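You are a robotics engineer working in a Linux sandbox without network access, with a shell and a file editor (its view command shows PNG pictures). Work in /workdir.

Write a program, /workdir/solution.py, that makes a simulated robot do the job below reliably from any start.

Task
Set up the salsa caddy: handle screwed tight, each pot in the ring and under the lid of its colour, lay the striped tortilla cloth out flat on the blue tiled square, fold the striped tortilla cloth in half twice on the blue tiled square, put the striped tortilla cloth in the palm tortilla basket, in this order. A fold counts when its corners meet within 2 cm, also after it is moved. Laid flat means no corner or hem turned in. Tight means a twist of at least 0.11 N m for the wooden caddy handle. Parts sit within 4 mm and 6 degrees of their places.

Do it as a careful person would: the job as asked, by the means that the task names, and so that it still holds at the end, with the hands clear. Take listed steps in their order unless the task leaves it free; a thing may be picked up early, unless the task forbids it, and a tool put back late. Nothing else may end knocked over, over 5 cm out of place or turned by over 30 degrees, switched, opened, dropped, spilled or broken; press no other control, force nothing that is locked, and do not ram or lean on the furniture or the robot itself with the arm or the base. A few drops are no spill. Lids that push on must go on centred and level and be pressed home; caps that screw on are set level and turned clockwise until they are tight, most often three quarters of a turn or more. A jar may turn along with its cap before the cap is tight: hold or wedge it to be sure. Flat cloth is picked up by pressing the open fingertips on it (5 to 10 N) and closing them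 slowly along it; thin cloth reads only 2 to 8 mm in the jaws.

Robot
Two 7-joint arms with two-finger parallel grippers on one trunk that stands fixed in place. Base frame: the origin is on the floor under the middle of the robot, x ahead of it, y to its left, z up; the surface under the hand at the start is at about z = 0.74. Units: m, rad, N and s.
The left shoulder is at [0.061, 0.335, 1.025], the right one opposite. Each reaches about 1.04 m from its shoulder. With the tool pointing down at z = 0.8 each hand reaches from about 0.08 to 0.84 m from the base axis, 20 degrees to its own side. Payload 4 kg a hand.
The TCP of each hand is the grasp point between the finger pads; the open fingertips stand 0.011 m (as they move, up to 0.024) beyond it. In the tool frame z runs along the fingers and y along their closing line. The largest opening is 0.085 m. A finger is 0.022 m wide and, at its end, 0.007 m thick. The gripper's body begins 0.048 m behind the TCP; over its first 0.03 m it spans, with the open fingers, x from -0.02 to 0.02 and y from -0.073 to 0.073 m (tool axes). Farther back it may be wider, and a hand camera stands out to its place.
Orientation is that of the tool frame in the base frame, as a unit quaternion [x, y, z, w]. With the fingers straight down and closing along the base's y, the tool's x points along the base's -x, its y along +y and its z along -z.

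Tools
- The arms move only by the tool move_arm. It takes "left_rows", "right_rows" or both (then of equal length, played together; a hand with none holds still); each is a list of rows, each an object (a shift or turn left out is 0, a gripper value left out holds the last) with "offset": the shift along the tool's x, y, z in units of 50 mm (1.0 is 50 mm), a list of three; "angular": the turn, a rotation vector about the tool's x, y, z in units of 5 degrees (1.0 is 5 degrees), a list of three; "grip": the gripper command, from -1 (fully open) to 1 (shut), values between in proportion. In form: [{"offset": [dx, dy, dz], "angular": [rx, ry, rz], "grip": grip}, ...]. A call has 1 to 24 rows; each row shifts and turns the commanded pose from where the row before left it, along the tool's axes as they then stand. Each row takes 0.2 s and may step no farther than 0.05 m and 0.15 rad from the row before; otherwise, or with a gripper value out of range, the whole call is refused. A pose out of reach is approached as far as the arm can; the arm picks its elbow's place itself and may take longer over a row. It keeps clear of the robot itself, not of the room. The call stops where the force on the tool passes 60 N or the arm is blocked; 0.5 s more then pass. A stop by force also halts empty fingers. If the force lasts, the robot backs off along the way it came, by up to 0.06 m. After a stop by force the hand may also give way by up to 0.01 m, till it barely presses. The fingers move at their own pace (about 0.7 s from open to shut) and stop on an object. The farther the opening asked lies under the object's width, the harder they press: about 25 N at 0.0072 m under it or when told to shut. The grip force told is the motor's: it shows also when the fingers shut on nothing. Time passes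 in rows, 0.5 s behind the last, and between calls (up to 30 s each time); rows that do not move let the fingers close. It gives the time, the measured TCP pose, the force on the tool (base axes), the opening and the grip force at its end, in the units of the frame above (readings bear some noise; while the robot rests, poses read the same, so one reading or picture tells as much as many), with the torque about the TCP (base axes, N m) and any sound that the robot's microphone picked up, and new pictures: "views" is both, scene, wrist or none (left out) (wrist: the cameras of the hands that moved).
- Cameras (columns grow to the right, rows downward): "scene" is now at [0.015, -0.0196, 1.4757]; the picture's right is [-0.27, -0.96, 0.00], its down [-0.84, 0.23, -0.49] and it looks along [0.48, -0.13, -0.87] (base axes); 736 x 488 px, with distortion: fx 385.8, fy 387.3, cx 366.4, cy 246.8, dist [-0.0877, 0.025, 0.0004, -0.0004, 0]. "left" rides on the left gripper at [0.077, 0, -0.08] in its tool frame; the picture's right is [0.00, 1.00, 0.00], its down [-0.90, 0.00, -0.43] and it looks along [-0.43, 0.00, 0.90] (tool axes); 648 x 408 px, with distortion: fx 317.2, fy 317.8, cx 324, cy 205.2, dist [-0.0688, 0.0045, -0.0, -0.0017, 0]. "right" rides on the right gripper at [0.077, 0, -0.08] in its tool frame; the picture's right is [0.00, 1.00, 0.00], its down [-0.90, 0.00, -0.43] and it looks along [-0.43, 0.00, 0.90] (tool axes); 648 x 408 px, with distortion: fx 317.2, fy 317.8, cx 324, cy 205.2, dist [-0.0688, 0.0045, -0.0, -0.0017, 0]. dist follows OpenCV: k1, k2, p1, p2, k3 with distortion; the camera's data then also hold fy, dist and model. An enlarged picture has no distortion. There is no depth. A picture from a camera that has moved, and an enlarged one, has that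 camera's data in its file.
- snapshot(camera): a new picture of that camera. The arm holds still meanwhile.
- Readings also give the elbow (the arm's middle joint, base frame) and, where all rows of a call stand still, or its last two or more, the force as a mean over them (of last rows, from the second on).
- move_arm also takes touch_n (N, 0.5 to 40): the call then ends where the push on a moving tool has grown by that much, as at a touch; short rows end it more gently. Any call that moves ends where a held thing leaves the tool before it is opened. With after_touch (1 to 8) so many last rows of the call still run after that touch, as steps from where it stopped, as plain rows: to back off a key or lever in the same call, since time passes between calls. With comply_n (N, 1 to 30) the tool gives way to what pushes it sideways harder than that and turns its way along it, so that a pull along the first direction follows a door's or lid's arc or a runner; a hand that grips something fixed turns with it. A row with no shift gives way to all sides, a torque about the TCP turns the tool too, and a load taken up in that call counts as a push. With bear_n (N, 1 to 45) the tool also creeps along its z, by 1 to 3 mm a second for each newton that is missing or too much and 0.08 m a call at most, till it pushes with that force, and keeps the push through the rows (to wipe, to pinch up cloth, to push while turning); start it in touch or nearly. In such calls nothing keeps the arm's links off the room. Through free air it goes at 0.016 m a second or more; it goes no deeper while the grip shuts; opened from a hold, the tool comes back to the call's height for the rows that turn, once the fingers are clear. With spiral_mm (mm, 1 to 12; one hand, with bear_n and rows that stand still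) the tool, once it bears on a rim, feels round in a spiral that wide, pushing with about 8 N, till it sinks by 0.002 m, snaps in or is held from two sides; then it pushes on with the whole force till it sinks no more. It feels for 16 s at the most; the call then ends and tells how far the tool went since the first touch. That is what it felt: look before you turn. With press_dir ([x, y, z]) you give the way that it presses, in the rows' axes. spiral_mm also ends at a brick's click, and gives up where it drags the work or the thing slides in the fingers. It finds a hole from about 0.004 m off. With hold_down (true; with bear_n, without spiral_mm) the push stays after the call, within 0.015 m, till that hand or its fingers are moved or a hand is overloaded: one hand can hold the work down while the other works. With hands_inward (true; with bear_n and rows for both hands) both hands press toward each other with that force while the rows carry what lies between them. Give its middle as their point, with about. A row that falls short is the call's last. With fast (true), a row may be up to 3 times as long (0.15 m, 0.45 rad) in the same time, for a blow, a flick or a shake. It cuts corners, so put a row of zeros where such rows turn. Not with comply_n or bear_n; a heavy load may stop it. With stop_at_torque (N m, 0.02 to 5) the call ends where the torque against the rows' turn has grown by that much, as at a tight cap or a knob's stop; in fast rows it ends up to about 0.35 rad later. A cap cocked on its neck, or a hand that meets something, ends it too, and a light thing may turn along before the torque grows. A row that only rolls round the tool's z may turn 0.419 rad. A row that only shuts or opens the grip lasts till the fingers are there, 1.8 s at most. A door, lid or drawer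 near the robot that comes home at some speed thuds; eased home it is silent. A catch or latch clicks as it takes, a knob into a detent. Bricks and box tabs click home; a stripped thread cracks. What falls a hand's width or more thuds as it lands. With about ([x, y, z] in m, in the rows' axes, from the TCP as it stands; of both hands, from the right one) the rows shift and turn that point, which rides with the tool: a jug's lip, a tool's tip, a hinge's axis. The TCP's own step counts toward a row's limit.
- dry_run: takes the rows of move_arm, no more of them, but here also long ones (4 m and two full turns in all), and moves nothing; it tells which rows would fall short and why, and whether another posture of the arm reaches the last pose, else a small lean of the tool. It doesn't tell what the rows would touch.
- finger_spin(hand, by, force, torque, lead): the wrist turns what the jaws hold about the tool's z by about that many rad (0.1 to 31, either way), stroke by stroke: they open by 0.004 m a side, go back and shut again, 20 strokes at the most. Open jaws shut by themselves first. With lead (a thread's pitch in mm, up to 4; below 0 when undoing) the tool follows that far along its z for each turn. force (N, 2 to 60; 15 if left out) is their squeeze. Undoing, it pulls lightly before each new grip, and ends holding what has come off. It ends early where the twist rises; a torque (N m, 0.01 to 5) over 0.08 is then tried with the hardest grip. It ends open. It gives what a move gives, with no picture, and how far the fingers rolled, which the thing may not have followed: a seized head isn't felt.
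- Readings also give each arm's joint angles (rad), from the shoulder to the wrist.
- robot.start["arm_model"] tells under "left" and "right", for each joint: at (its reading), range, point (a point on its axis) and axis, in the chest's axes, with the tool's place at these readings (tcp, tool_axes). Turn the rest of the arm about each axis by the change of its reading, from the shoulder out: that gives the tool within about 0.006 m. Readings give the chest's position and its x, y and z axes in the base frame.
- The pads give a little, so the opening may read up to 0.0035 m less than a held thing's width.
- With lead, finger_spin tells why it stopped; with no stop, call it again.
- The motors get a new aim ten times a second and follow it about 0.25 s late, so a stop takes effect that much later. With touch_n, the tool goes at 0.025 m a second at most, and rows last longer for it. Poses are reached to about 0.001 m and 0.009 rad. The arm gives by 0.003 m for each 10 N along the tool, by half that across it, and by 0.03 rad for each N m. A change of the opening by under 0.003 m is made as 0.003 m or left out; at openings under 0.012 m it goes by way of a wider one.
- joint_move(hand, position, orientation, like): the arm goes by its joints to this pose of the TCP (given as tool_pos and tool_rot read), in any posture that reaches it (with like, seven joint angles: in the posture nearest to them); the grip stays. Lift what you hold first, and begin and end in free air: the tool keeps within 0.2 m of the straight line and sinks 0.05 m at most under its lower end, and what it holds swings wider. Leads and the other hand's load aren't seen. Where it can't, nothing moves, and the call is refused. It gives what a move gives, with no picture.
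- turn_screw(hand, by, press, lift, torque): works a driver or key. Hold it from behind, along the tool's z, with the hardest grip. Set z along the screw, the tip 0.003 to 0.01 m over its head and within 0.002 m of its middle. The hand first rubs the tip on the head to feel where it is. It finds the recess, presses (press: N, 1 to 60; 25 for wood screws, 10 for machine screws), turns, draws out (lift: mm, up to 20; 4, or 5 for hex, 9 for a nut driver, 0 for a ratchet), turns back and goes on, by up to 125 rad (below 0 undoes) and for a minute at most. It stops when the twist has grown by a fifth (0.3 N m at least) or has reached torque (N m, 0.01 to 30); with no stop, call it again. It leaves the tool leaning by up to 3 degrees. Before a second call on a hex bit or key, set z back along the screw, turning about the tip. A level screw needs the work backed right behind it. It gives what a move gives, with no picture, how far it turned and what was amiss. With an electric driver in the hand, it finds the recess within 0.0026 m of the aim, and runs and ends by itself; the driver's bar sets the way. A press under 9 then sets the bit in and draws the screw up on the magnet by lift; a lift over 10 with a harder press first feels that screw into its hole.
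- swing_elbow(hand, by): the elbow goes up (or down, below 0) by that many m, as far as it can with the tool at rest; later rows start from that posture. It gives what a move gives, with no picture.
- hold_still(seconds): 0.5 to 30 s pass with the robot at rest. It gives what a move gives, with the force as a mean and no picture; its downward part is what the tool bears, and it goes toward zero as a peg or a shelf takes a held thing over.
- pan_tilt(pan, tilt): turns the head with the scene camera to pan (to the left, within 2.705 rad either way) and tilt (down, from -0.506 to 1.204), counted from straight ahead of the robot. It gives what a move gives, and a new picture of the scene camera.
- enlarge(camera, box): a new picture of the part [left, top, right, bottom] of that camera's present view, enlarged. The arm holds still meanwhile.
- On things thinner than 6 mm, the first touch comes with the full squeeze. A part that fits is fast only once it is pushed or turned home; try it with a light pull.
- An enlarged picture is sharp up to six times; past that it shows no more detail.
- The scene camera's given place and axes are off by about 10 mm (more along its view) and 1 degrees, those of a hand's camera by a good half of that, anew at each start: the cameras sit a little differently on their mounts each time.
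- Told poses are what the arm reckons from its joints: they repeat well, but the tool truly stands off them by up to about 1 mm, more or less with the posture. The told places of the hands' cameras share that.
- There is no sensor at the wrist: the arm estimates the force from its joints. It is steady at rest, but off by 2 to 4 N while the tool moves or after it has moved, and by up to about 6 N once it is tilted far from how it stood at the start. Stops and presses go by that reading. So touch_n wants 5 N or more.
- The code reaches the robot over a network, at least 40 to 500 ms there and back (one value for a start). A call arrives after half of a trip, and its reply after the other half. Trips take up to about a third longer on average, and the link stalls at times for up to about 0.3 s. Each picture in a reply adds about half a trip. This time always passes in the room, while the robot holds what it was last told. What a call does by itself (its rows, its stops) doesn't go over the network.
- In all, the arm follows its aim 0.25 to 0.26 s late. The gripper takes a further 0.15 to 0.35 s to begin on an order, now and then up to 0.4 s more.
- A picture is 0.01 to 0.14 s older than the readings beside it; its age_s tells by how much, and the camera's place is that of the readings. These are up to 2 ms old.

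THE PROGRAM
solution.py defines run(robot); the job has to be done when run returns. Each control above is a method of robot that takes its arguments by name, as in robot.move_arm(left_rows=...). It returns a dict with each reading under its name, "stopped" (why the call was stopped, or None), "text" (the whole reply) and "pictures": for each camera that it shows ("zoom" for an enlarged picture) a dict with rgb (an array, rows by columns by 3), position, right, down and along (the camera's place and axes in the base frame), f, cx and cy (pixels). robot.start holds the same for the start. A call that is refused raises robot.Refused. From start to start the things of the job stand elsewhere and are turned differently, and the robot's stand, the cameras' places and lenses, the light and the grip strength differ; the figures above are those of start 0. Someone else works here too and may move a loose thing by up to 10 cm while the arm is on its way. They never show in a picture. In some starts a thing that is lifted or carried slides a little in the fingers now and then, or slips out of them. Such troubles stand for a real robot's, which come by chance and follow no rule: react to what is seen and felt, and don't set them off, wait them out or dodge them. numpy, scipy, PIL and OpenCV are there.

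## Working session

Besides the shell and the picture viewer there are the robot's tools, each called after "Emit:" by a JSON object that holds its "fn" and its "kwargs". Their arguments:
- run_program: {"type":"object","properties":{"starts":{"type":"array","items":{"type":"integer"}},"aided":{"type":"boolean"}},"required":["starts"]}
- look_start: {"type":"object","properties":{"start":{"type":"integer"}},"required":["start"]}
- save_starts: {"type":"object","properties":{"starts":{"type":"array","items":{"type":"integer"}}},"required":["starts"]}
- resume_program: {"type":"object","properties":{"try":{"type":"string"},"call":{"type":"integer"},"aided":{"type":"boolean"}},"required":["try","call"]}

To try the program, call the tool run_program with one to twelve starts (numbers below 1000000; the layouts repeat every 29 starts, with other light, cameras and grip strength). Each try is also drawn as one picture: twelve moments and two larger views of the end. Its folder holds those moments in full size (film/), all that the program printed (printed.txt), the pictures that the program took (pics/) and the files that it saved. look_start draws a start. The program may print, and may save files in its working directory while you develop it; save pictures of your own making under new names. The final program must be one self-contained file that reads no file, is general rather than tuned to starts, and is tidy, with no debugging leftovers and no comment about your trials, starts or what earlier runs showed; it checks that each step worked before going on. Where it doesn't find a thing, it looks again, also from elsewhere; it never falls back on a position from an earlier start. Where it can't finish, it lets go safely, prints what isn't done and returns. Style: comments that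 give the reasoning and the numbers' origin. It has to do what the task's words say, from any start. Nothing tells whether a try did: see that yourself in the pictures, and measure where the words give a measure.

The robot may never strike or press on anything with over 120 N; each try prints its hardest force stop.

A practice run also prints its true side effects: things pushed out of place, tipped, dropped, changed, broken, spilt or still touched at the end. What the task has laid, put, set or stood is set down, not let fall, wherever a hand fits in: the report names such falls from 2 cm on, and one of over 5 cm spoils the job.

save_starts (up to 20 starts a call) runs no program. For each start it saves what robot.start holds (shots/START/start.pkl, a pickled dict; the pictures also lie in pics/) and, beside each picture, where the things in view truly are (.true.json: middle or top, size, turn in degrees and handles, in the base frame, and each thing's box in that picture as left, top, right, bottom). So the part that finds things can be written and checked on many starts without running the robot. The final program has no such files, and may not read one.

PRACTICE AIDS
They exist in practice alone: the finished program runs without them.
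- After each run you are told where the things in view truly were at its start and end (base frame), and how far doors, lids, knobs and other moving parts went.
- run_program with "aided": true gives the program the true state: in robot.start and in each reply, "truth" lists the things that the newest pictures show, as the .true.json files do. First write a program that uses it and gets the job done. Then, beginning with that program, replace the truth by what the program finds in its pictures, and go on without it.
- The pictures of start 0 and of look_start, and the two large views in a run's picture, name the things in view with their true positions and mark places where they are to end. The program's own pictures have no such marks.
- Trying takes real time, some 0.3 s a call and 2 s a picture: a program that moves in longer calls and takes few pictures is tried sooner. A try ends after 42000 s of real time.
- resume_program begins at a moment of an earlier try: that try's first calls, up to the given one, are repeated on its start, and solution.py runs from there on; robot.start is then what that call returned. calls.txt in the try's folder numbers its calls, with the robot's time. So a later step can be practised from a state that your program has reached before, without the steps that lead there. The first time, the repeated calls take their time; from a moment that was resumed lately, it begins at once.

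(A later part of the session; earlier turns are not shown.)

```bash
cd /workdir/dev && cat src/50_sheet.py src/55_grip.py
```

```text
# ---------------------------------------------------------------- seeing the cloth

CLOTH = 0.295               # side of the cloth, measured as it lies flat
BASKET = 0.21               # outer side of the basket, whose corners are rounded by 0.025
BASKET_HEIGHT = 0.04
BASKET_FLOOR = 0.005


def fabric(rgb):
    """Masks of what has the cloth's colours, and of its magenta stripes alone. Ratios of the
    colours are used, since shadows leave them much as they are."""
    red, green, blue = np.log(np.moveaxis(cv2.GaussianBlur(rgb, (0, 0), 0.8), -1, 0) + 0.02)
    warmth, pink = red - blue, (red + blue) / 2 - green     # warmth: tiles under -0.2, cloth 0.15, wood 0.58
    striped = (pink > 0.08) & (warmth > 0.12) & (blue > green - 0.05) & (blue - green > 0.6 * pink - 0.15)
    return striped | ((warmth > -0.06) & (warmth < 0.35) & (np.abs(pink) < 0.1)), striped & (pink > 0.35)


def ramp(value, bad, good):
    """A mark that goes from 0 at `bad` to 1 at `good`."""
    return np.clip((value - bad) / (good - bad), 0, 1)


class Block:
    """Something that stands on the table: a square with rounded corners, or a cylinder.
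    Of a hollow one only the wall is in the way."""

    def __init__(self, frame, width, radius, height, hollow=False):
        self.frame, self.radius, self.height, self.hollow = frame, radius, height, hollow
        self.straight = width / 2 - radius

    def clearance(self, balls):
        """The least gap to any of the balls (x, y, z, radius)."""
        past = np.abs(self.frame.local(balls)) - self.straight
        beside = np.linalg.norm(np.maximum(past, 0), axis=1) + np.minimum(past.max(axis=1), 0) - self.radius
        beside = np.abs(beside) if self.hollow else np.maximum(beside, 0)
        return np.min(np.hypot(beside, np.maximum(balls[:, 2] - TABLE - self.height, 0)) - balls[:, 3])

    def silhouette(self, view, chart, height):
        """1 where it covers a chart that is drawn at that height."""
        rim = self.frame.world(np.sign(OUTWARD) * self.straight + OUTWARD * self.radius)
        rays = np.concatenate([above(rim, 0.005), above(rim, self.height)]) - view.pos
        points = view.pos + rays * (TABLE + height - view.pos[2]) / rays[:, 2:]
        hull = cv2.convexHull(np.int32(chart.index(points)[:, ::-1] * 16))
        return cv2.fillConvexPoly(np.zeros(chart.xy.shape[:2], np.float32), hull, 1, shift=4)


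def find_basket(view, near):
    """The basket within 0.13 m of `near`: its outline, as a step up in yellow, is matched at every turn."""
    chart, small = (Chart(Frame(near), (-half, half), (-half, half), 0.002) for half in (0.299, 0.169))
    rgb, seen = view.draw(chart, BASKET_HEIGHT)
    red, green, blue = np.log(np.moveaxis(cv2.GaussianBlur(rgb, (0, 0), 1), -1, 0) + 0.01)
    yellow = np.clip(2 * green - red - blue, 0.15, 0.65)        # wood 0.15 to 0.3, basket 0.5 and more
    found = []
    for yaw in np.radians(np.arange(-44, 46, 2)):
        shape = Block(Frame(near, yaw), BASKET, 0.025, BASKET_HEIGHT).silhouette(view, small, BASKET_HEIGHT)
        step = shape - cv2.GaussianBlur(shape, (0, 0), 4)
        _, best, _, place = cv2.minMaxLoc(cv2.matchTemplate(yellow, step, cv2.TM_CCORR) / np.sum(step * shape))
        found.append((best, Frame(chart.point(place[::-1]) - small.origin, yaw)))
    contrast, frame = max(found, key=lambda entry: entry[0])
    note("basket", contrast, frame.centre, frame.yaw)
    return Block(frame, BASKET, 0.025, BASKET_HEIGHT, hollow=True) if contrast > 0.07 else None


def find_stripes(view, chart, height):
    """Points of the largest cluster of the cloth's stripes. Nothing else in the room is magenta,
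    whereas the floor beyond the table's edge has much the cloth's hue."""
    rgb, seen = view.draw(chart, height)
    stripes = opened(fabric(rgb)[1] & seen, 1)
    points = chart.xy[stripes & main_blob(grown(stripes, round(0.04 / chart.cell)), stripes)]
    return points if len(points) * chart.cell ** 2 > 3e-4 else None


class Tip:
    """A corner of the cloth's outline, with the directions of the two edges that leave it."""

    def __init__(self, sheet, index):
        self.index, self.point = index, sheet.along(index)
        self.edges = unit([sheet.along(index + 45 * way) - sheet.along(index + 6 * way) for way in (1, -1)])
        self.inward = unit(self.edges.sum(axis=0))
        self.angle = np.arccos(np.clip(self.edges[0] @ self.edges[1], -1, 1))
        # A true corner of the cloth is square, and has one stripe, which runs along one of its edges.
        # That stripe is 11 mm wide, and begins 18 mm from one hem and 30 mm from the opposite one.
        steps = np.arange(0.006, 0.056, 0.002)
        patch = self.point + steps[:, None, None] * self.edges[0] + steps[:, None] * self.edges[1]
        stripes = sheet.chart.read(sheet.stripes, patch)
        band = (steps > 0.013) & (steps < 0.047)
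        match = max(ndimage.maximum_filter1d(side[band], 5, axis=0).mean(axis=1).max() - 4 * side[~band].mean()
                    for side in (stripes, stripes.T))
        self.true = ramp(match, 0.4, 0.9) * ramp(abs(self.angle - np.pi / 2), 0.65, 0.25)


class Sheet:
    """The cloth as one view shows it on a chart. What the `hidden` blocks cover is left out,
    since the caddy's stone and its white pot have the cloth's hue."""

    def __init__(self, view, chart, hidden=(), height=0.003):
        self.chart = chart
        self.rgb, self.seen = view.draw(chart, height)
        for block in hidden:
            self.seen &= block.silhouette(view, chart, height) == 0
        mask, stripes = fabric(self.rgb)
        mask = main_blob(opened(closed(mask & self.seen, 1), round(0.004 / chart.cell)), stripes)
        self.mask = ndimage.binary_fill_holes(mask)
        self.stripes = stripes & self.mask
        if self.stripes.sum() * chart.cell ** 2 < 2e-4:
            raise Trouble("the cloth was not seen")
        self.open = self.mask.sum() * (chart.cell / CLOTH) ** 2     # the share of it that lies open
        self.centre = chart.xy[self.mask].mean(axis=0)
        self.depth = ndimage.distance_transform_edt(self.mask) * chart.cell
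        edge = ndimage.gaussian_filter1d(chart.point(outline(self.mask)), 1.5, axis=0, mode="wrap")
        length = np.concatenate([[0], np.cumsum(np.linalg.norm(np.diff(edge, axis=0), axis=1))])
        self.edge = np.stack([np.interp(np.arange(0, length[-1], 0.001), length, values) for values in edge.T], axis=1)

    def along(self, millimetres):
        """Points of the outline, which runs anticlockwise."""
        return self.edge[millimetres % len(self.edge)]

    def farthest(self, direction):
        return Tip(self, np.argmax(self.edge @ direction))

    def tips(self):
        ahead, behind = (np.roll(self.edge, shift, axis=0) - self.edge for shift in (-25, 25))
        angle = np.angle((behind @ [1, 1j]) / (ahead @ [1, 1j])) % (2 * np.pi)
        sharpest = (angle == ndimage.minimum_filter1d(angle, 45, mode="wrap")) & (angle < 2.65)
        return [Tip(self, index) for index in np.flatnonzero(sharpest)]

    def hem(self):
        """How much each point of the outline looks like a hem: stripes run along a hem or square
        to it, while a chance fold cuts them at any angle. Angles times four make the two alike."""
        down, across = np.gradient(cv2.GaussianBlur(np.float32(self.stripes), (0, 0), 1.5))
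        slope = (down + 1j * across) * np.exp(1j * self.chart.frame.yaw) * (self.depth > 0.006)
        grain, weight = (ndimage.gaussian_filter(layer, 0.015 / self.chart.cell)
                         for layer in (slope ** 4, np.abs(slope) ** 4))
        grain /= weight + 1e-7
        tangent = unit(np.roll(self.edge, -12, axis=0) - np.roll(self.edge, 12, axis=0)) @ [1, 1j]
        rows, cols = np.round(self.chart.index(self.edge)).astype(int).T
        return np.real(grain[rows, cols] / tangent ** 4)

    def corners(self):
        """Where straight lines fitted to four sides meet: far left, near left, near right, far right."""
        frame, size = bounding_box(self.edge, self.chart.frame.yaw)
        local = frame.local(self.edge)
        side = np.argmin(np.hstack([size / 2 - local, size / 2 + local]), axis=1)
        lines = []
        for number in range(4):
            dx, dy, x, y = cv2.fitLine(np.float32(self.edge[side == number] * 1000), cv2.DIST_L1, 0, 0.01, 0.001)[:, 0]
            lines.append(np.cross([x / 1000, y / 1000, 1], [dx, dy, 0]))
        meets = np.cross(lines, np.roll(lines, -1, axis=0))
        return meets[:, :2] / (meets[:, 2:] + 1e-9)

    @property
    def sides(self):
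        """Lengths of the left, near, right and far side."""
        return np.linalg.norm(self.corners - np.roll(self.corners, -1, axis=0), axis=1)

    @property
    def blunt(self):
        """How far the outline stays short of each corner: 0.004 at a whole one, more at one turned in."""
        return np.linalg.norm(self.corners[:, None] - self.edge, axis=-1).min(axis=1)

    def handholds(self):
        """Pairs of places to hang the cloth up by, each with a mark and the direction in which the
        rest of the cloth lies. Best is a whole hem with its two corners. Hung by part of a hem, the
        cloth comes down with the next hem in the open, and two corners are neighbours two times in three."""
        for first, second in itertools.permutations(self.tips, 2):
            length = (second.index - first.index) % len(self.edge)
            chord = dist(first.point, second.point)
            if not 0.115 < chord < 1.1 * CLOTH:
                continue
            hem = ramp(np.roll(self.hem, -first.index)[12:length - 12].mean(), 0.0, 0.75)
            hem *= ramp(chord * 1000 / length, 0.8, 0.94)
            mark = hem * min(chord / CLOTH, 1) + 0.25 * (first.true + second.true)
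            along = unit(second.point - first.point)
            inward = toward(heading(along) + np.pi / 2)
            places = []
            for tip, way in ((first, 1), (second, -1)):
                if hem < 0.3 or tip.true > 0.5:
                    places.append(tip.point + 0.023 * tip.inward)
                else:       # where a hem ends in a fold, a second layer lies under its last part
                    back = round(np.interp(tip.angle, (1.7, 2.1), (18, 28)))
                    places.append(self.along(tip.index + way * back) + 0.016 * inward)
            yield mark, places, inward if hem > 0.3 else self.centre - np.mean(places, axis=0)


# ---------------------------------------------------------------- holding the cloth

PINCH = 0.04                # opening from which flat cloth buckles up surely, in a ridge 2 cm high
HELD = 0.0009               # shut jaws read 0, or 0.0015 and more with cloth in them
# A hand as balls (x, y, z, radius) in its tool frame, measured in pictures: fingers and their
# links, the camera and its bracket, the box opposite to that, the body and the wrist.
HAND_SHAPE = np.array([(0, 0.02, 0.008, 0.014), (0, -0.02, 0.008, 0.014), (0, 0.035, -0.025, 0.018),
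                       (0, -0.035, -0.025, 0.018), (0, 0.045, -0.06, 0.025), (0, -0.045, -0.06, 0.025),
                       (0.08, 0, -0.088, 0.024), (0.06, 0, -0.125, 0.025), (-0.042, 0, -0.085, 0.026),
                       (0, 0, -0.1, 0.045), (0, 0, -0.16, 0.05), (0, 0, -0.23, 0.06), (0, 0, -0.31, 0.07)])


def hand_balls(pose):
    return np.column_stack([pose[0] + HAND_SHAPE[:, :3] @ pose[1].T, HAND_SHAPE[:, 3]])


def tips_at(hand, xy, height, yaw, lean=(0, 0, 0)):
    """The pose that has the fingertips at this place; on the table, level with each other if it can be."""
    arguments = hand, above(xy, height), pointing_down(yaw, lean), (0, 0, fingertips(PINCH / 2))
    pose = within_reach(*arguments, level_jaws=height < 0.03)
    return pose if pose[1][2, 2] < -np.cos(0.62) else within_reach(*arguments)


def room(hand, pose, blocks):
    """The hand's gap to the blocks. A lean that lifts a fingertip off the table counts as no room."""
    gap = min(block.clearance(hand_balls(pose)) for block in blocks)
    return min(gap, 0.2 - abs(pose[1][2, 1])) if pose[0][2] < TABLE + 0.04 else gap


def press(rig, hands, force=7):
    """Bear on the table with the fingertips; the push takes a second or two to build up."""
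    for _ in range(5):
        rig.move(Leg(dict.fromkeys(hands), rows=4), bear_n=force)
        if min(rig.force(hand)[2] for hand in hands) > force - 2:
            return


def pinch(rig, hands, shift=(0, 0), force=7):
    """Press on the cloth and close slowly along it, while the hands move by `shift`.
    Returns whether every hand has got some of it."""
    press(rig, hands, force)
    goals = {hand: rig.shifted(hand, np.append(shift, 0)) for hand in hands}
    for _ in range(3):
        width = max(rig.opening(hand) for hand in hands)
        try:
            rig.move(Leg(goals, opening=(width, 0), rows=width / 0.0041 + 0.1), Leg(dict.fromkeys(hands), rows=2),
                     bear_n=force)
            break
        except Slipped:     # a heap that gives way between the fingers is reported so too
            pass
    note("pinch", [rig.opening(hand) for hand in hands], [rig.state[hand + "_finger_force"] for hand in hands])
    return min(rig.opening(hand) for hand in hands) > HELD


def check_hold(rig, hands):
    if min(rig.opening(hand) for hand in hands) < HELD:
        raise Slipped("the cloth slipped out of the fingers")


def station(left, right, height=0.004):
    """Where two hands stand together: x and y of their middle, the direction that has the left hand
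    on its left, their distance, and the height of their fingertips."""
    return np.array([*(left + right) / 2, wrap(heading(left - right) - np.pi / 2), dist(left, right), height])


def altered(place, span=None, height=None):
    return np.array([*place[:3], place[3] if span is None else span, place[4] if height is None else height])


def stations(frame, span, path):
    """The stations of a path that is given as (x in the frame, height)."""
    return [np.array([*frame.world((x, 0)), frame.yaw, span, height]) for x, height in path]


class Pair:
    """Both hands moving as one, their jaws closing across the line between them. Each has its
    camera on the outside or (flipped) on the inside, as suits the stations on its `route` best."""

    def __init__(self, rig, blocks, route):
        self.rig, self.blocks, self.place = rig, blocks, route[0]
        options = []
        for self.flips in itertools.product((0, np.pi), repeat=2):
            gaps, poses = zip(*map(self.stand, route))
            turns = np.unwrap([[wrist_turn(hand, pos, yaw_and_lean(rot)[0]) for hand, (pos, rot) in both.items()]
                               for both in poses], axis=0)
            options.append((min(*gaps, 0.05 * (3.15 - np.abs(turns).max())) - 1e-4 * sum(self.flips), self.flips))
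        self.margin, self.flips = max(options)

    def stand(self, place):
        """The least gap and the hands' poses at a station. The hands lean about their closing
        lines, no more than keeps them 0.015 m off each other and off what stands about."""
        frame, leans = Frame(place[:2], place[2]), np.arange(-0.25, 0.36, 0.05)
        poses = [[tips_at(hand, frame.world((0, SIDE[hand] * place[3] / 2)), place[4],
                          place[2] - SIDE[hand] * np.pi / 2 + flip, -SIDE[hand] * lean * np.append(frame.axes[0], 0))
                  for lean in leans] for hand, flip in zip(HANDS, self.flips)]
        left, right = (np.array([hand_balls(pose) for pose in side]) for side in poses)
        left, right = left[:, None, :, None], right[None, :, None, :]
        between = (np.linalg.norm(left[..., :3] - right[..., :3], axis=-1) - left[..., 3] - right[..., 3]).min(axis=(2, 3))
        free = np.minimum.outer(*([room(hand, pose, self.blocks) for pose in side] for hand, side in zip(HANDS, poses)))
        gaps = np.minimum(np.minimum(between, free), 0.015) - 0.01 * np.add.outer(leans ** 2, leans ** 2)
        best = np.unravel_index(np.argmax(gaps), gaps.shape)
        return gaps[best], {hand: side[number] for hand, side, number in zip(HANDS, poses, best)}

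    def glide(self, route, speed=0.13, opening=None, **options):
        legs = []
        for place in route:
            steps = np.linspace(self.place, place, 2 + int(abs(place[2] - self.place[2]) / 0.24))[1:]
            legs += [Leg(self.stand(step)[1], speed if self.place[4] > 0.055 else speed / 2, opening) for step in steps]
            self.place = place
        return self.rig.move(*legs, **options)

    def come_down(self, opening=PINCH):
        """The hands turn while they are well apart, and above the caddy's handle (0.142 m)."""
        note("pair", self.place, self.flips, self.margin)
        if self.margin < 0:
            raise Trouble("there is no room for the hands at the cloth")
        self.glide([altered(self.place, max(self.place[3], 0.26), 0.19), altered(self.place, height=0.16), self.place],
                   0.2, opening)

    def lift(self, height, then):
        self.glide([altered(self.place, height=height), then])
        self.rig.move(Leg(dict.fromkeys(HANDS), rows=3))        # lets the cloth stop swinging
        note("lifted", [self.rig.opening(hand) for hand in HANDS])
        check_hold(self.rig, HANDS)

    def slide(self, place, **jaws):
        """Move with the fingertips pressed on: they grip the cloth better than the table does."""
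        press(self.rig, HANDS, 6)
        goals = {hand: (np.append(pos[:2], self.rig.pos(hand)[2]), rot) for hand, (pos, rot) in self.stand(place)[1].items()}
        self.place = place
        self.rig.move(Leg(goals, 0.04, **jaws), bear_n=6)

    def leave(self):
        self.glide([altered(self.place, height=0.04), altered(self.place, height=0.16),
                    altered(self.place, max(self.place[3], 0.26), 0.2)], 0.2)
```

```bash
cd /workdir/dev && cat src/60_cloth.py
```

```text
# ---------------------------------------------------------------- the cloth's steps

# Ways of laying hanging cloth down, as (x from where its middle is to lie, height of the fingertips).
# They begin at a shallow slope, so that the lower hem is dragged into trailing, and go on at
# 45 degrees, at which the cloth neither slides nor piles up.
LAY_WHOLE = [(-0.17, 0.275), (-0.1, 0.23), (0.0, 0.13), (0.08, 0.05), (0.12, 0.02), (0.115, 0.004)]
LAY_HALF = [(-0.13, 0.175), (-0.12, 0.14), (-0.03, 0.09), (0.05, 0.017), (0.06, 0.008)]


class ClothJob:
    """Spreads the cloth on the square, folds it twice and puts it in the basket."""

    def __init__(self, rig, square, caddy_centre):
        self.rig, self.square = rig, square
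        self.caddy = [Block(Frame(caddy_centre), 2 * radius, radius, height)        # base with pots, knobs, handle
                      for radius, height in ((BASE_RADIUS, 0.065), (0.073, 0.085), (0.015, 0.143))]
        # The cloth has 0.027 m to spare on each side of the square; use them to keep off the caddy.
        crowding = square.local(caddy_centre)[1] + BASE_RADIUS + 0.04 + CLOTH / 2
        self.spot = Frame(square.world((0, np.clip(crowding, 0, 0.016))), square.yaw)
        self.basket, self.pair = None, None

    @property
    def blocks(self):
        return self.caddy + [self.basket]

    # ---- looking

    def stand_back(self, back=0.0):
        rig = self.rig
        if min(rig.pos(hand)[2] for hand in HANDS) < TABLE + 0.19:
            rig.move(Leg({hand: within_reach(hand, *rig.raised(hand, 0.2)) for hand in HANDS}))
        rig.move(Leg({hand: reaching(hand, above((0.46 - back, 0.6 * self.square.centre[1] + (0.38 + back) * SIDE[hand]), 0.31), np.pi)
                      for hand in HANDS}))
        for hand in HANDS:
            rig.unwind(hand)

    def views_of(self, xy):
        """Views of a place left of the square: the head's, then the left hand's from two sides."""
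        yield self.rig.zoom(xy, 0.3)
        for shift in (0.0, 0.08):
            yield self.rig.look_from("left", xy + (shift, -shift), 0.45)

    def look_at_basket(self):
        near = self.square.world((-0.06, 0.32))
        for view in self.views_of(near):
            self.basket = find_basket(view, near)
            if self.basket:
                return
        raise Trouble("the basket was not seen")

    def look(self):
        """The cloth on and about the square, or None if it is not there."""
        self.stand_back()
        view = self.rig.zoom(self.square.world((0.02, 0.02)), 0.29)
        keep_look(view)
        try:
            return Sheet(view, Chart(self.square, (-0.21, 0.25), (-0.25, 0.3), 0.0015), self.caddy)
        except Trouble:
            return None

    def lies_as(self, sheet, length, width, slack):
        """Whether the cloth lies on the square as a rectangle of these sides, with four whole corners."""
        return (sheet is not None and np.abs(sheet.sides - 2 * [length, width]).max() < slack and sheet.blunt.max() < slack
                and np.abs(self.square.local(sheet.edge)).max() < SQUARE / 2)

    # ---- spreading

    def trail(self, xy, yaw, opening=PINCH):
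        """Hang the cloth up by one place and drag it down across the square, which draws a corner out behind."""
        rig, hand = self.rig, "left"
        rig.move(Leg({hand: tips_at(hand, xy, 0.17, yaw)}, opening=opening), Leg({hand: tips_at(hand, xy, 0.014, yaw)}, 0.12))
        if not pinch(rig, [hand]):
            raise Trouble("the pinch got no cloth")
        rig.go(hand, tips_at(hand, xy + 0.3 * (self.spot.centre - xy) * 0.3, 0.32, yaw), 0.18)
        self.drag_down(hand)

    def drag_down(self, hand):
        start, end = self.spot.world([(-0.15, -0.07), (0.12, 0.1)])
        yaw = np.pi - 0.6 * SIDE[hand]
        self.rig.move(Leg({hand: tips_at(hand, self.spot.world((0.03, 0.08)), 0.41, yaw)}, 0.18),
                      Leg({hand: tips_at(hand, start, 0.39, yaw)}, 0.12))
        check_hold(self.rig, [hand])
        self.rig.move(*(Leg({hand: tips_at(hand, start + share * (end - start), 0.39 - 0.38 * share, yaw)}, 0.15)
                        for share in (0.25, 0.5, 0.75, 1)))
        self.rig.move(Leg({hand: None}, opening=PINCH, rows=4), Leg({hand: tips_at(hand, end, 0.2, yaw)}, 0.15))

    def trail_by_any(self, grips, opening=PINCH):
        """Trail the cloth by the first of these (place, yaw) at which the left hand has room."""
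        for xy, yaw in grips:
            for turn in sorted((yaw, yaw + np.pi), key=lambda angle: abs(wrist_turn("left", xy, angle))):
                if room("left", tips_at("left", xy, 0, turn), self.blocks) > 0.012 and abs(wrist_turn("left", xy, turn)) < 2.7:
                    return self.trail(xy, turn, opening)
        raise Trouble("there is no room for a hand at the cloth")

    def fetch(self):
        """Bring the cloth to the square from wherever it lies."""
        chart = Chart(self.square, (-0.22, 0.45), (-0.3, 0.6), 0.002)
        for view in self.views_of(self.square.world((0.12, 0.33))):
            stripes = find_stripes(view, chart, 0.03)
            if stripes is not None:
                break
        else:
            raise Trouble("the cloth was not seen")
        # Seen from straight above, the heap's unknown height no longer shifts it.
        closer = find_stripes(self.rig.look_from("left", stripes.mean(axis=0), 0.33), chart, 0.03)
        stripes = stripes if closer is None else closer
        middle = stripes.mean(axis=0) + 0.015 * unit(self.square.centre - stripes.mean(axis=0))
        self.trail_by_any(((xy, np.pi) for xy in [middle] + sorted(stripes[::10], key=lambda xy: dist(xy, middle))), 0.05)

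    def plan_spread(self, places, inward):
        """The pair that takes the cloth by two places, and the direction (+1: away from the robot)
        in which it is then laid: the held hem goes first, so that its tuck opens outward."""
        plans = []
        for left, right in (places, places[::-1]):
            start = station(left, right)
            way = -np.sign(toward(start[2]) @ inward)
            if abs(start[2]) < 1.9:
                route = stations(self.spot, start[3], [(-0.18 * way, 0.3), (0.135 * way, 0.004)])
                plans.append((Pair(self.rig, self.blocks, [start] + route), way))
        return max(plans, key=lambda plan: plan[0].margin + 0.002 * plan[1])

    def spread(self, pair, way):
        """Hang the cloth up by two places, draw it taut between them and lay it down on the square."""
        rig, span = self.rig, pair.place[3]
        pair.come_down()
        if not pinch(rig, HANDS):
            pair.slide(pair.place, opening=(0.004, PINCH), rows=6)
            pair.leave()
            raise Trouble("a pinch got no cloth")
        hang = np.hypot(CLOTH, CLOTH - span)        # down to the farthest corner
        pair.lift(0.16, stations(self.spot, span, [(-0.04 * way, hang + 0.02)])[0])
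        if span < CLOTH - 0.045:
            taut = pair.glide([altered(pair.place, CLOTH - 0.033)], 0.025, touch_n=4)
            span = dist(*(rig.pos(hand) + fingertips(0) * rig.rot(hand)[:, 2] for hand in HANDS)) - 0.01 * taut
            note("stretched", taut, span, [rig.opening(hand) for hand in HANDS])
            check_hold(rig, HANDS)
            pair.glide([altered(pair.place, span)])
        *route, end = stations(self.spot, span, [(way * x, z) for x, z in [(-0.18, hang)] + LAY_WHOLE + [(0.135, 0.004)]])
        pair.glide(route)
        check_hold(rig, HANDS)
        # Opening on the table, and moving on meanwhile, draws the pinched ridge out flat.
        pair.slide(end, opening=(0.004, 0.03), rows=6)
        pair.leave()

    def smooth(self, sheet):
        """Draw one side along by its corners, which pulls pleats out and brings the cloth to its spot."""
        goals = self.spot.world(np.array([(1, 1), (-1, 1), (-1, -1), (1, -1)]) * CLOTH / 2)
        off = self.spot.local(sheet.corners.mean(axis=0))
        pull = -np.sign(off[1]) * np.array([0, 1]) if abs(off[1]) > max(abs(off[0]), 0.012) else np.array([-np.sign(off[0]), 0])
        pull = pull @ self.spot.axes
        ends = sorted(np.argsort(goals @ pull)[2:], key=lambda number: -self.spot.local(goals[number]).sum())
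        points = sheet.corners[ends] + 0.028 * unit(sheet.centre - sheet.corners[ends])
        shifts = goals[ends] - sheet.corners[ends]
        shifts += pull * max(0.0, 0.012 - (shifts @ pull).min())
        start, end = station(*points), station(*(points + shifts))
        pair = Pair(self.rig, self.blocks, [start, end])
        pair.come_down(0.012)
        pair.slide(end)
        pair.leave()

    def open_further(self, sheet, chance):
        """Spread the cloth by its best handhold, or trail it if it has none. `chance` blurs the
        marks, so that a choice which leads nowhere is not made for ever."""
        luck = np.random.default_rng(len(sheet.edge))
        holds = [(mark + chance * luck.normal(), places, inward) for mark, places, inward in sheet.handholds() if mark > 0.3]
        least = 0.42 + 2 * chance * luck.random()
        for mark, places, inward in sorted(holds, key=lambda hold: -hold[0])[:5]:
            if mark > least and dist(*places) > 0.075:
                pair, way = self.plan_spread(places, inward)
                note("hold", mark, self.square.local(places).tolist(), way, pair.margin)
                if pair.margin > 0.004:
                    return self.spread(pair, way)
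        tips = sorted(sheet.tips, key=lambda tip: -tip.true - 4 * dist(tip.point, sheet.centre) + 2 * chance * luck.normal())
        note("trail")
        return self.trail_by_any([(tip.point + 0.03 * tip.inward, heading(tip.inward) + np.pi / 2) for tip in tips]
                                 + [(sheet.centre, np.pi)])

    def flatten(self):
        best, idle, smoothed = 0, 0, 0
        for _ in range(ROUNDS):
            sheet = self.look()
            note_sheet(self, sheet)
            if self.lies_as(sheet, CLOTH, CLOTH, 0.01) and sheet.open > 0.96:
                return
            try:
                self.look_at_basket()
                if sheet is None or np.abs(self.square.local(sheet.centre)).max() > SQUARE / 2:
                    self.fetch()
                elif sheet.open > 0.92 and sheet.blunt.max() < 0.014 and smoothed < 2:
                    smoothed += 1
                    note("smooth")
                    self.smooth(sheet)
                else:
                    best, idle = (sheet.open, 0) if sheet.open > best + 0.03 or idle > 4 else (best, idle + 1)
                    smoothed = 0
                    self.open_further(sheet, 0.03 + (0.1 * idle if sheet.open < 0.75 else 0.03 * idle))
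            except Trouble as trouble:
                print(f"flatten: {trouble}")
                self.recover()
        raise Trouble("the cloth did not come to lie flat")

    def recover(self):
        """After a slip or a stop: lay down what a hand still holds, and free both hands."""
        rig = self.rig
        holding = [hand for hand in HANDS if HELD < rig.opening(hand) < 0.011 and rig.pos(hand)[2] > TABLE + 0.07][:1]
        free = [hand for hand in HANDS if hand not in holding]
        rig.move(Leg(dict.fromkeys(free), opening=PINCH, rows=4))
        rig.move(Leg({hand: within_reach(hand, *rig.raised(hand, 0.3 if holding else 0.2)) for hand in HANDS}))
        apart = np.append(rig.pos("left")[:2] - rig.pos("right")[:2], 0)
        shift = unit(apart) * max(0.0, 0.28 - np.linalg.norm(apart)) / len(free)
        rig.move(Leg({hand: within_reach(hand, *rig.shifted(hand, SIDE[hand] * shift)) for hand in free}))
        for hand in free:
            rig.home(hand)
        for hand in holding:
            self.drag_down(hand)

    # ---- folding

    def carry_doubled(self, start, frame, floor=0.0, shift=(0, 0)):
        """Pinch the cloth at a station, let it hang from there, and lay it down about the frame's middle."""
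        route = stations(frame, start[3], [(x, z + floor) for x, z in LAY_HALF])
        route[0][4] += BASKET_HEIGHT * (floor > 0)
        pair = Pair(self.rig, self.blocks, [start, route[0], altered(route[-1], height=0.05 if floor else None)])
        pair.come_down()
        caught = pinch(self.rig, HANDS, shift, 8)
        pair.place[:2] += shift
        peek(self.rig)
        if caught:
            pair.lift(route[0][4], route[0])
            peek(self.rig)
            pair.glide(route[1:], 0.1)
            check_hold(self.rig, HANDS)
            self.rig.move(Leg(dict.fromkeys(HANDS), opening=0.022, rows=4))
        else:
            pair.slide(pair.place, opening=(0.004, PINCH), rows=6)
        pair.leave()

    def fold(self, sheet, second):
        """A pinch holds the cloth doubled, so a hem that is carried over comes down turned in.
        Instead the cloth is pinched on the line of the fold: its halves then hang side by side,
        and are laid down together."""
        far_left, near_left, near_right, far_right = sheet.corners
        if second:      # the left side is the open one, where both layers must be well in the pinch
            left, right, insets = (far_left + near_left) / 2, (far_right + near_right) / 2, (0.026, 0.016)
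            frame = self.spot
        else:
            left, right, insets = (far_left + far_right) / 2, (near_left + near_right) / 2, (0.02, 0.02)
            frame = Frame(self.spot.world((0, 0.02)), self.spot.yaw - np.pi / 2)
        across = unit(left - right)
        self.carry_doubled(station(left - insets[0] * across, right + insets[1] * across), frame)

    def put_away(self, sheet):
        """Take the packet by its last fold. The inner fingers stay in place while the outer ones
        push the fold up against them, so that the layers don't slide on each other."""
        self.look_at_basket()
        left, _, _, right = sheet.corners
        across = unit(left - right)
        start = station(left - 0.022 * across, right + 0.018 * across)
        start[:2] -= 0.003 * toward(start[2])
        frame = Frame(self.basket.frame.world((-0.005, 0)), self.basket.frame.yaw)
        self.carry_doubled(start, frame, BASKET_FLOOR, -0.017 * toward(start[2]))
```

```bash
cd /workdir/dev && cat src/40_caddy.py; cat t_mock.py res.py looks.py ed.py common.py pm.py
```

```text
# ---------------------------------------------------------------- setting up the caddy

# For each kind of part: its width in the jaws, the opening to come down with, and the TCP's height
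# over its foot. The pads then cover a pot's upright wall, a lid's knob and the handle's head.
GRASP = {"pot": (0.057, 0.072, 0.040), "lid": (0.016, 0.036, 0.040), "handle": (0.028, 0.05, 0.104)}
TIGHT = 0.16                # N m: the task's 0.11, and more than the reading's noise on top
WRIST_LIMIT = 2.7           # of the last joint's 3.05 rad


def room_for_hand(angle):
    """How far from the mounted handle the tool's axis must stay, by the angle between its yaw and
    the way to the handle: first the hand's flat back faces it, then its knuckles, then its camera."""
    return np.interp(np.abs(wrap(angle)), [0.5, 1.2, np.pi], [0.062, 0.11, 0.14])


class Caddy:
    """Builds the caddy with the right hand, on whose side all its parts lie."""

    hand = "right"

    def __init__(self, rig, square):
        self.rig, self.square = rig, square
        self.layout, self.lidded = None, set()
        self.held = self.first_seen = None      # the part in the jaws and its first picture, in the tool's frame

    def survey(self):
        """Look over the table right of the square; if that fails, again from higher and wider."""
        close = [(x, y, 0.33) for x, y in ((-0.08, -0.1), (-0.1, -0.3), (-0.08, -0.5), (0.12, -0.44), (0.03, -0.3),
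                                           (0.12, -0.16))]
        wide = [(x, y, 0.42) for x, y in ((0.1, 0.0), (-0.1, 0.0), (-0.05, -0.2), (-0.12, -0.4), (-0.05, -0.6),
                                          (0.14, -0.55), (0.16, -0.38), (0.14, -0.22))]
        for stations in (close, wide):
            self.rig.unwind(self.hand)
            views = [self.rig.look_from(self.hand, self.square.world((x, y)), height) for x, y, height in stations]
            try:
                self.layout = Layout(views, Chart(self.square, (-0.26, 0.34), (-0.68, 0.12), 0.0025), self.lidded)
                return self.layout
            except Trouble:
                if stations is wide:
                    raise

    def look_closer(self, part):
        """Fit a leaning or badly seen part again, from three sides of its own axis."""
        rim, views = part.at(PROFILE[part.kind][0][1]), []
        for side in OUTWARD[::20]:
            way = unit(part.axis * [0.6, 0.6, 1] + [*0.25 * side, 0])
            views.append(self.rig.look_from(self.hand, rim + 0.26 * way / way[2], 0.31, lean=swing(UP, way) / 2))
        closer = fit_leaning(views, part.kind, part.colour, rim)
        note("closer", part, closer)
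        if closer.support < 0.5:
            raise Trouble(f"the {part} was not made out")
        part.foot, part.axis = closer.foot, closer.axis

    def stands(self, view, part):
        """Whether a new view still shows the part where it was found."""
        again = fit_part([view], part, (0.005, 0.003, 0.002), (0.3, 0.3, *UPRIGHT[2:]))
        note("stands", part, again.support, dist(again.foot, part.foot))
        return again.support > 0.3 and dist(again.foot, part.foot) < 0.004

    def grasp_yaw(self, part, wanted):
        """The yaw that keeps the fingers clearest of the part's neighbours and the camera clear of
        the handle; among equally good ones, the nearest to the wrist turn that is wanted."""
        def merit(turn):
            along = toward(middle + turn)
            fingers = [part.at(0.03)[:2] + side * (GRASP[part.kind][1] / 2 + 0.008) * along[::-1] * [1, -1]
                       for side in (-1, 1)]
            room = [dist(finger, place) - radius for finger in fingers
                    for place, radius, top in self.layout.obstacles(part) if TABLE + top > part.at(0.015)[2]]
            to_handle = self.layout.stud - part.at(0.12)
            room.append(np.hypot(*to_handle[:2]) - room_for_hand(middle + turn - heading(to_handle)))
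            return (0 if part.kind == "handle" else min(min(room), 0.03)) - 0.002 * abs(turn - wanted)

        middle = np.pi + heading(part.foot - SHOULDER[self.hand])
        return middle + max(np.arange(-2.2, 2.21, 0.1), key=merit)

    def pick(self, part, wanted_turn=0.0):
        """Take a part along its own axis, and right it slowly, so that nothing slops over."""
        rig, hand = self.rig, self.hand
        width, opening, height = GRASP[part.kind]
        if part.kind != "handle" and (part.tilt > 0.1 or part.support < 0.7):
            self.look_closer(part)
        rig.unwind(hand)
        yaw = self.grasp_yaw(part, wanted_turn)
        lean = swing(UP, part.axis) * (part.tilt > 0.1)     # less than 6 degrees is the fit's noise
        pos, rot = reaching(hand, part.at(height), yaw, lean)
        near = pos - 0.045 * rot[:, 2]
        rig.move(Leg({hand: reaching(hand, above(near, 0.2), yaw)}, opening=OPEN),
                 Leg({hand: within_reach(hand, near, rot)}))
        if not self.stands(rig.snap(hand), part):
            raise Trouble(f"the {part} is no longer where it was seen")
        rig.move(Leg({hand: None}, opening=opening), Leg({hand: (pos + 0.02 * part.axis, rot)}, 0.06))
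        if rig.go(hand, (pos, rot), 0.025, touch_n=8):
            raise Trouble(f"the fingers met something on the way to the {part}")
        rig.move(Leg({hand: None}, opening=(opening, width), rows=3), Leg({hand: None}, opening=0))
        if abs(rig.opening(hand) - width) > 0.005:
            raise Trouble(f"the jaws read {rig.opening(hand):.3f} m, not the width of the {part}")
        # The pads centre and align the part along their closing line, the tool's y.
        axis = unit(rig.rot(hand).T @ turned(lean) @ UP * [1, 0, 1])
        middle = rig.rot(hand).T @ (part.at(height) - rig.pos(hand)) * [1, 0, 1]
        self.held = Part(part.kind, part.colour, middle - height * axis, axis)
        self.first_seen = self.see_held(rig.snap(hand))
        rig.move(*(Leg({hand: self.holding_at(part.foot + lift * UP, yaw)}, 0.03, rows=rows)
                   for lift, rows in ((0.009, 1 + 50 * np.linalg.norm(lean)), (0.02, 1))))

    def held_now(self):
        pos, rot, held = self.rig.pos(self.hand), self.rig.rot(self.hand), self.held
        return Part(held.kind, held.colour, pos + rot @ held.foot, rot @ held.axis)

    def holding_at(self, foot, yaw):
        """The pose that has the held part upright with its foot at this point."""
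        lean = swing(pointing_down(yaw) @ self.held.axis, UP)
        return within_reach(self.hand, foot, pointing_down(yaw, lean), self.held.foot)

    def see_held(self, view):
        """The held part as the hand's camera shows it, in the tool's frame."""
        pos, rot = self.rig.pos(self.hand), self.rig.rot(self.hand)
        seen = fit_part([view], self.held_now(), (0.008, 0.005, 0.003, 0.002), (2, 2, 0.1, 0.01, 0.01))
        note("held", self.held_now(), seen)
        return Part(seen.kind, seen.colour, rot.T @ (seen.foot - pos), rot.T @ seen.axis, seen.support)

    def check_hold(self):
        """Feel that the part is still held, and see whether it has slid. One close picture tells
        its pose only to about 2 mm and 4 degrees, so just a larger change since the grasp counts."""
        if abs(self.rig.opening(self.hand) - GRASP[self.held.kind][0]) > 0.008:
            raise Trouble(f"the {self.held} slipped out of the fingers")
        view = self.rig.snap(self.hand)
        seen, first, height = self.see_held(view), self.first_seen, GRASP[self.held.kind][2]
        slide, turn = seen.at(height) - first.at(height), swing(first.axis, seen.axis) * [0, 1, 0]
        note("slide", slide * 1000, np.degrees(turn))
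        if seen.support > 0.5 and (np.abs(slide).max() > 0.003 or np.linalg.norm(turn) * height > 0.003):
            axis = turned(turn) @ self.held.axis
            self.held = Part(seen.kind, seen.colour, self.held.at(height) + slide * [1, 0, 1] - height * axis, axis)
            self.first_seen = seen
        return view

    def route(self, part, goal, yaw):
        """Poses that carry the held part to over `goal`: low, but 15 mm clear of what it crosses,
        and round the mounted handle, which is taller than the fingers are long."""
        hand, stud, start = self.hand, self.layout.stud[:2], self.held_now().foot[:2]
        share = np.linspace(0, 1, 13)
        first = wrist_turn(hand, start, yaw_and_lean(self.rig.rot(hand))[0])
        turns = first + (wrist_turn(hand, goal, yaw) - first) * share
        yaws = turns + np.pi + np.linspace(*(heading(end[:2] - SHOULDER[hand][:2]) for end in (start, goal)), len(share))
        points = np.linspace(start, goal[:2], len(share))
        if part.kind != "handle":
            bearings = heading(start - stud) + wrap(heading(goal[:2] - stud) - heading(start - stud)) * share
            radii = np.maximum(np.linspace(dist(start, stud), dist(goal, stud), len(share)),
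                               room_for_hand(yaws - bearings - np.pi) + 0.004)
            points[1:-1] = (stud + radii[:, None] * toward(bearings).T)[1:-1]
        heights = [max([BOARD] + [top for place, radius, top in self.layout.obstacles(part)
                                  if dist(point, place) < radius + 0.055]) + 0.015 for point in points]
        heights = ndimage.maximum_filter1d(heights, 3)
        heights = np.minimum(np.maximum.accumulate(heights), np.maximum.accumulate(heights[::-1])[::-1])
        return [self.holding_at(above(point, height), angle) for point, height, angle in zip(points, heights, yaws)]

    def follow(self, poses):
        speeds = 0.03 + 0.07 * np.sin(np.linspace(0, np.pi, len(poses)))      # no jolt at either end
        self.rig.move(*(Leg({self.hand: pose}, speed) for pose, speed in zip(poses, speeds)))

    def lower(self, foot, yaw):
        """Lower the held part till it touches; returns how far over `foot` its own foot stopped."""
        self.rig.go(self.hand, self.holding_at(foot - 0.006 * UP, yaw), 0.015, touch_n=6)
        return self.held_now().foot[2] - foot[2]

    def release(self, kind):
        self.rig.go(self.hand, opening=GRASP[kind][1])
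        self.held = None
        pos, rot = self.rig.shifted(self.hand, 0.035 * UP)
        self.rig.move(Leg({self.hand: within_reach(self.hand, pos, rot)}, 0.06),
                      Leg({self.hand: reaching(self.hand, above(pos, 0.2), yaw_and_lean(rot)[0])}, 0.15))

    def bring(self, part, goal, yaw, seat):
        """Carry a part to `goal` and let `seat` set it in; if that fails, put it back."""
        way = []
        try:
            self.pick(part, wrist_turn(self.hand, goal, yaw))
            way = self.route(part, goal, yaw)
            self.follow(way)
            view = self.check_hold()
            if not any([self.stands(view, top) for top in self.layout.tops.values() if top is not part]):
                raise Trouble("the base is no longer where it was seen")
            seat(goal, yaw)
        except Trouble:
            if way and self.rig.opening(self.hand) > GRASP[part.kind][0] - 0.008:
                self.follow(way[::-1])
                self.lower(above(part.foot, 0), yaw_and_lean(way[0][1])[0])
            raise
        finally:
            self.release(part.kind)

    def onto_stud(self, goal, yaw):
        """The handle's bore takes the stud from about 1.2 mm off and then sinks 9 mm onto the
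        thread, which begins 5 mm over the plate. Try the aim, then two circles round it."""
        for offset in [(0, 0), *0.0017 * OUTWARD[::10], *0.0032 * OUTWARD[::5]]:
            aim = goal + [*offset, 0]
            self.rig.go(self.hand, self.holding_at(aim + 0.018 * UP, yaw), 0.03)
            gap = self.lower(aim, yaw)
            note("peck", offset, gap)
            if gap < 0.009:
                return
            self.rig.go(self.hand, self.rig.shifted(self.hand, 0.004 * UP))
        raise Trouble("the handle did not go onto the stud")

    def into_seat(self, goal, yaw):
        """A pot in its ring, or a lid on its pot. One that lands on the rim stops 6 to 12 mm high."""
        for offset in [(0, 0), *0.002 * OUTWARD[::10]]:
            aim = goal + [*offset, 0]
            self.rig.go(self.hand, self.holding_at(aim + 0.017 * UP, yaw), 0.06)
            gap = self.lower(aim, yaw)
            note("seat", self.held, offset, gap)
            if gap < 0.003:
                return
            self.rig.go(self.hand, self.rig.shifted(self.hand, 0.008 * UP))
            self.check_hold()
        raise Trouble(f"the {self.held} did not go into its seat")

    def tighten(self):
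        """Spin the handle down its five turns of 1.25 mm thread, and prove the twist."""
        rig, hand = self.rig, self.hand
        _, opening, height = GRASP["handle"]
        pos = self.layout.handle.at(height)
        yaw = np.pi + heading(pos - SHOULDER[hand])
        rig.unwind(hand)
        rig.move(Leg({hand: reaching(hand, above(pos, 0.2), yaw)}, opening=OPEN),
                 Leg({hand: reaching(hand, pos + 0.045 * UP, yaw)}))
        try:
            if not self.stands(rig.snap(hand), self.layout.handle):
                raise Trouble("the base is no longer where it was seen")
            rig.go(hand, reaching(hand, pos, yaw), 0.06, opening)
            for _ in range(6):      # a call turns about 15 rad at most
                if rig.call("finger_spin", hand=hand, by=15, force=20, torque=0.16, lead=1.25)["stopped"]:
                    if any(self.twist(angle) > TIGHT for angle in (0.03, 0.06, 0.12)):
                        return self.make_room()
            raise Trouble("the handle did not get tight")
        finally:
            self.release("handle")

    def twist(self, angle):
        """The torque with which the handle resists a small further turn. The reading drifts while
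        the arm moves, so it is taken at rest, against the reading once the jaws have let go."""
        rig, hand = self.rig, self.hand
        rig.go(hand, opening=0)
        rig.go(hand, (rig.pos(hand), turned(-angle * UP) @ rig.rot(hand)), rows=4)
        twisting = rig.state[f"{hand}_moment"][2]
        rig.go(hand, opening=GRASP["handle"][1])
        note("twist", angle, twisting - rig.state[f"{hand}_moment"][2])
        return twisting - rig.state[f"{hand}_moment"][2]

    def make_room(self):
        """If the base crowds the square, or its far ring is beyond an upright hand's reach, lift it
        aside by its handle, by less than the 5 cm allowed."""
        rig, hand, layout = self.rig, self.hand, self.layout

        def lack(shift):
            crowding = self.square.local(layout.stud + shift)[1] + BASE_RADIUS + SQUARE / 2 + 0.03
            beyond = max(dist(ring + shift, SHOULDER[hand]) for ring in layout.rings.values()) - 0.705
            blocked = any(dist(layout.stud + shift, part.foot) < BASE_RADIUS + RIM + 0.01
                          for part in layout.loose.values())
            return max(crowding, 0) + 2 * max(beyond, 0) + (0.1 + 10 * blocked) * np.linalg.norm(shift)

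        shift = min((np.append(length * way, 0) for length in (0, 0.022, 0.033, 0.044) for way in OUTWARD), key=lack)
        if lack(0 * shift) - lack(shift) > 0.01:
            rig.go(hand, opening=0)
            rig.move(*(Leg({hand: rig.shifted(hand, step)}, 0.025) for step in (0.012 * UP, shift + 0.012 * UP, shift)))

    def mount_handle(self):
        if not self.survey().handle_on:
            stud = self.layout.stud
            self.bring(self.layout.handle, stud, np.pi + heading(stud - SHOULDER[self.hand]), self.onto_stud)
            if not self.survey().handle_on:
                raise Trouble("the handle does not stand on the stud")
        self.tighten()
        self.layout = None

    def place(self, kind, colour):
        """One pot or lid; the survey that checks it also serves the next part."""
        layout = self.layout or self.survey()
        try:
            if (kind, colour) in layout.loose:
                goal = above(layout.rings[colour], SEAT[kind])
                # The hand's flat back goes toward the handle, as far as the wrist's range allows.
                yaw = heading(layout.stud - goal)
                turn = wrist_turn(self.hand, goal, yaw)
                self.bring(layout.loose[kind, colour], goal, yaw - turn + np.clip(turn, -WRIST_LIMIT, WRIST_LIMIT),
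                           self.into_seat)
                if kind == "lid":
                    self.lidded.add(colour)
                if (kind, colour) in self.survey().loose:
                    raise Trouble(f"the {colour} {kind} is not seen in its place")
        except Trouble:
            self.layout = None
            raise


import sys,os,time; sys.path.insert(0,'/workdir/dev'); import mock
os.makedirs('/tmp/m',exist_ok=True); os.chdir('/tmp/m'); open('out.txt','w').close()
exec(open('/workdir/solution.py').read())
class M(mock.Mock):
    def pan_tilt(s,**k): return s.snapshot('scene')
    def enlarge(s,**k):
        if sys._getframe(4).f_code.co_name=='look': s.i+=1
        tag,p,t=s.looks[min(s.i,len(s.looks))-1]; return dict(s.st,pictures={'zoom':p},truth=[t])
    def joint_move(s,hand,position,orientation,like): s.st[hand+'_tool_pos']=position; s.st[hand+'_tool_rot']=orientation; s.yaw[hand]=np.pi; s.st[hand+'_joint angles']=like; return dict(s.st)
m=M('/workdir/runs/'+sys.argv[1],eval(sys.argv[2]))
B=m.cal[3]['palm tortilla basket']
find_basket=lambda v,n:Block(Frame(B['centre'],wrap(np.radians(B['yaw']),np.pi/2)),.21,.025,.04,True)
def find_workplace(rig): rig.mounts=m.cal[2]; return Frame(*m.cal[:2])
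t=time.time(); run(m); _b.print(time.time()-t)
_b.print(''.join(l[:200].rstrip()+'\n' for l in open('out.txt') if not l.startswith('  #')))
"""python3 res.py RUN : writes resumed.py with that run's calibration"""
import sys,pickle,glob,numpy as np
run='/workdir/runs/'+sys.argv[1]
c,y,m,T=pickle.load(open(run+'/cal.pkl','rb'))
open('/workdir/dev/resumed.py','w').write(f'''def resumed(robot):
    rig=Rig(robot); square=Frame({c.tolist()},{y}); rig.mounts={{k:np.array(v) for k,v in { {k:v.tolist() for k,v in m.items()} }.items()}}
    keep('cal',(square.centre,square.yaw,rig.mounts,TRUTH)); rig.turn_head(square.world((0,0.05)))
    return rig,square
''')
from common import *
def tile(run,f,size=300):
    c,y,m,T=pickle.load(open(run+'/cal.pkl','rb')); sq=Frame(c,y)
    tag,p,t=pickle.load(open(f,'rb')); v=View(p,'scene',m['scene'])
    if tag.startswith('*'):
        im=p['rgb'][:,:,::-1]; w=im.shape[0]; x=(im.shape[1]-w)//2; return cv2.resize(im[:,x:x+w],(size,size),interpolation=cv2.INTER_AREA),tag
    ch=Chart(sq,(-.24,.26),(-.22,.28),.5/size); im=np.ascontiguousarray(np.clip(v.draw(ch,.003)[0]*180,0,255).astype(np.uint8)[:,:,::-1])
    for q in (t or {}).get('own_corners',()): cv2.circle(im,tuple(int(round(a)) for a in ch.index(q)[::-1]),3,(0,220,0),1)
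    return np.ascontiguousarray(im[::-1,::-1]),tag
if __name__=='__main__':
    cols,size,which=int(sys.argv[1]),int(sys.argv[2]),sys.argv[3]; ims=[];L=[]
    for r in sys.argv[4:]:
      for run in sorted(glob.glob('/workdir/runs/'+r)):
        for f in sorted(glob.glob(run+'/look*.pkl')):
            im,tag=tile(run,f,size)
            if which=='all' or (which=='flat' and not tag.startswith('*')) or any(tag.startswith(w) for w in which.split(',')): ims.append(im); L.append(run.split('start')[-1]+':'+f[-6:-4]+tag)
    montage(ims,'../view/a.png',cols,size,L)
def sub(f,a,b,n=1):
    p='/workdir/dev/'+(f if '/' in f or not f[0].isdigit() else 'src/'+f); s=open(p).read()
    assert s.count(a)>=1,('missing',f,a[:60])
    assert n!=1 or s.count(a)==1,('many',f,a[:60])
    open(p,'w').write(s.replace(a,b))
def between(f,a,b,new):
    p='/workdir/dev/'+(f if '/' in f or not f[0].isdigit() else 'src/'+f); s=open(p).read()
    i=s.index(a); j=s.index(b,i+1) if b else len(s)
    open(p,'w').write(s[:i]+new+s[j:])
import sys,time; sys.path.insert(0,'/workdir/dev')
import build; exec(build.source())
from logs import *
from montage import montage
np.set_printoptions(precision=3,suppress=True,linewidth=200)
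def camname(p):
    c=p.split('_')[-1][:-4]; return 'scene' if c=='zoom' else c
def survey(run):
    c,y,m,T=pickle.load(open(run+'/cal.pkl','rb'))
    P=sorted(glob.glob(run+'/pics/*.png'))[3:]
    return Frame(c,y),[View(pic(p),camname(p),m[camname(p)]) for p in P],T
def bgr(a): return np.ascontiguousarray(np.clip(a*180,0,255).astype(np.uint8)[::-1,::-1,::-1])
SURVEYS=sorted(glob.glob('/workdir/runs/006_*'))
def crop(v,p,r,curves=(),size=240,layer=None):
    c=v.project(np.array([p]))[0]; w=r*v.focal[0]/np.linalg.norm(p-v.pos); s=size/2/w
    M=np.array([[s,0,size/2-s*c[0]],[0,s,size/2-s*c[1]]])
    src=v.picture['rgb'][:,:,::-1] if layer is None else np.dstack([np.clip(layer*300,0,255).astype(np.uint8)]*3)
    im=cv2.warpAffine(np.ascontiguousarray(src),M,(size,size),flags=cv2.INTER_CUBIC)
    for P,col in curves:
        for q in v.project(P)@M[:,:2].T+M[:,2]: cv2.circle(im,tuple(int(round(a)) for a in q),1,col,-1)
    return im
def views_of(run,mounts=None):
    if mounts is None: mounts=pickle.load(open(run+'/cal.pkl','rb'))[2]
    P=sorted(glob.glob(run+'/pics/*.png'),key=lambda p:int(p.split('/')[-1].split('_')[0]))[3:]
    V=[]
    for p in P:
        v=View(pic(p),camname(p),mounts[camname(p)]); v.name=p.split('/')[-1][:-4]; V.append(v)
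    return V
NOTES=[]
def note(*a): NOTES.append(a)
def truth0(s):
    T={}
    for f in glob.glob(f'/workdir/shots/{s}/pics/*.true.json'):
        j=json.load(open(f)); j=j if isinstance(j,list) else j.get('things',j)
        for t in j: T[t['name']]=t
    return T
import sys,glob
from montage import montage
cols,w=int(sys.argv[1]),int(sys.argv[2])
P=sorted(glob.glob(f'/workdir/runs/{sys.argv[3]}/pics/*.png'),key=lambda p:int(p.split('/')[-1].split('_')[0]))
P=eval('P['+sys.argv[4]+']')
montage(P,'../view/a.png',cols,w,[p.split('/')[-1][:-4] for p in P])
```

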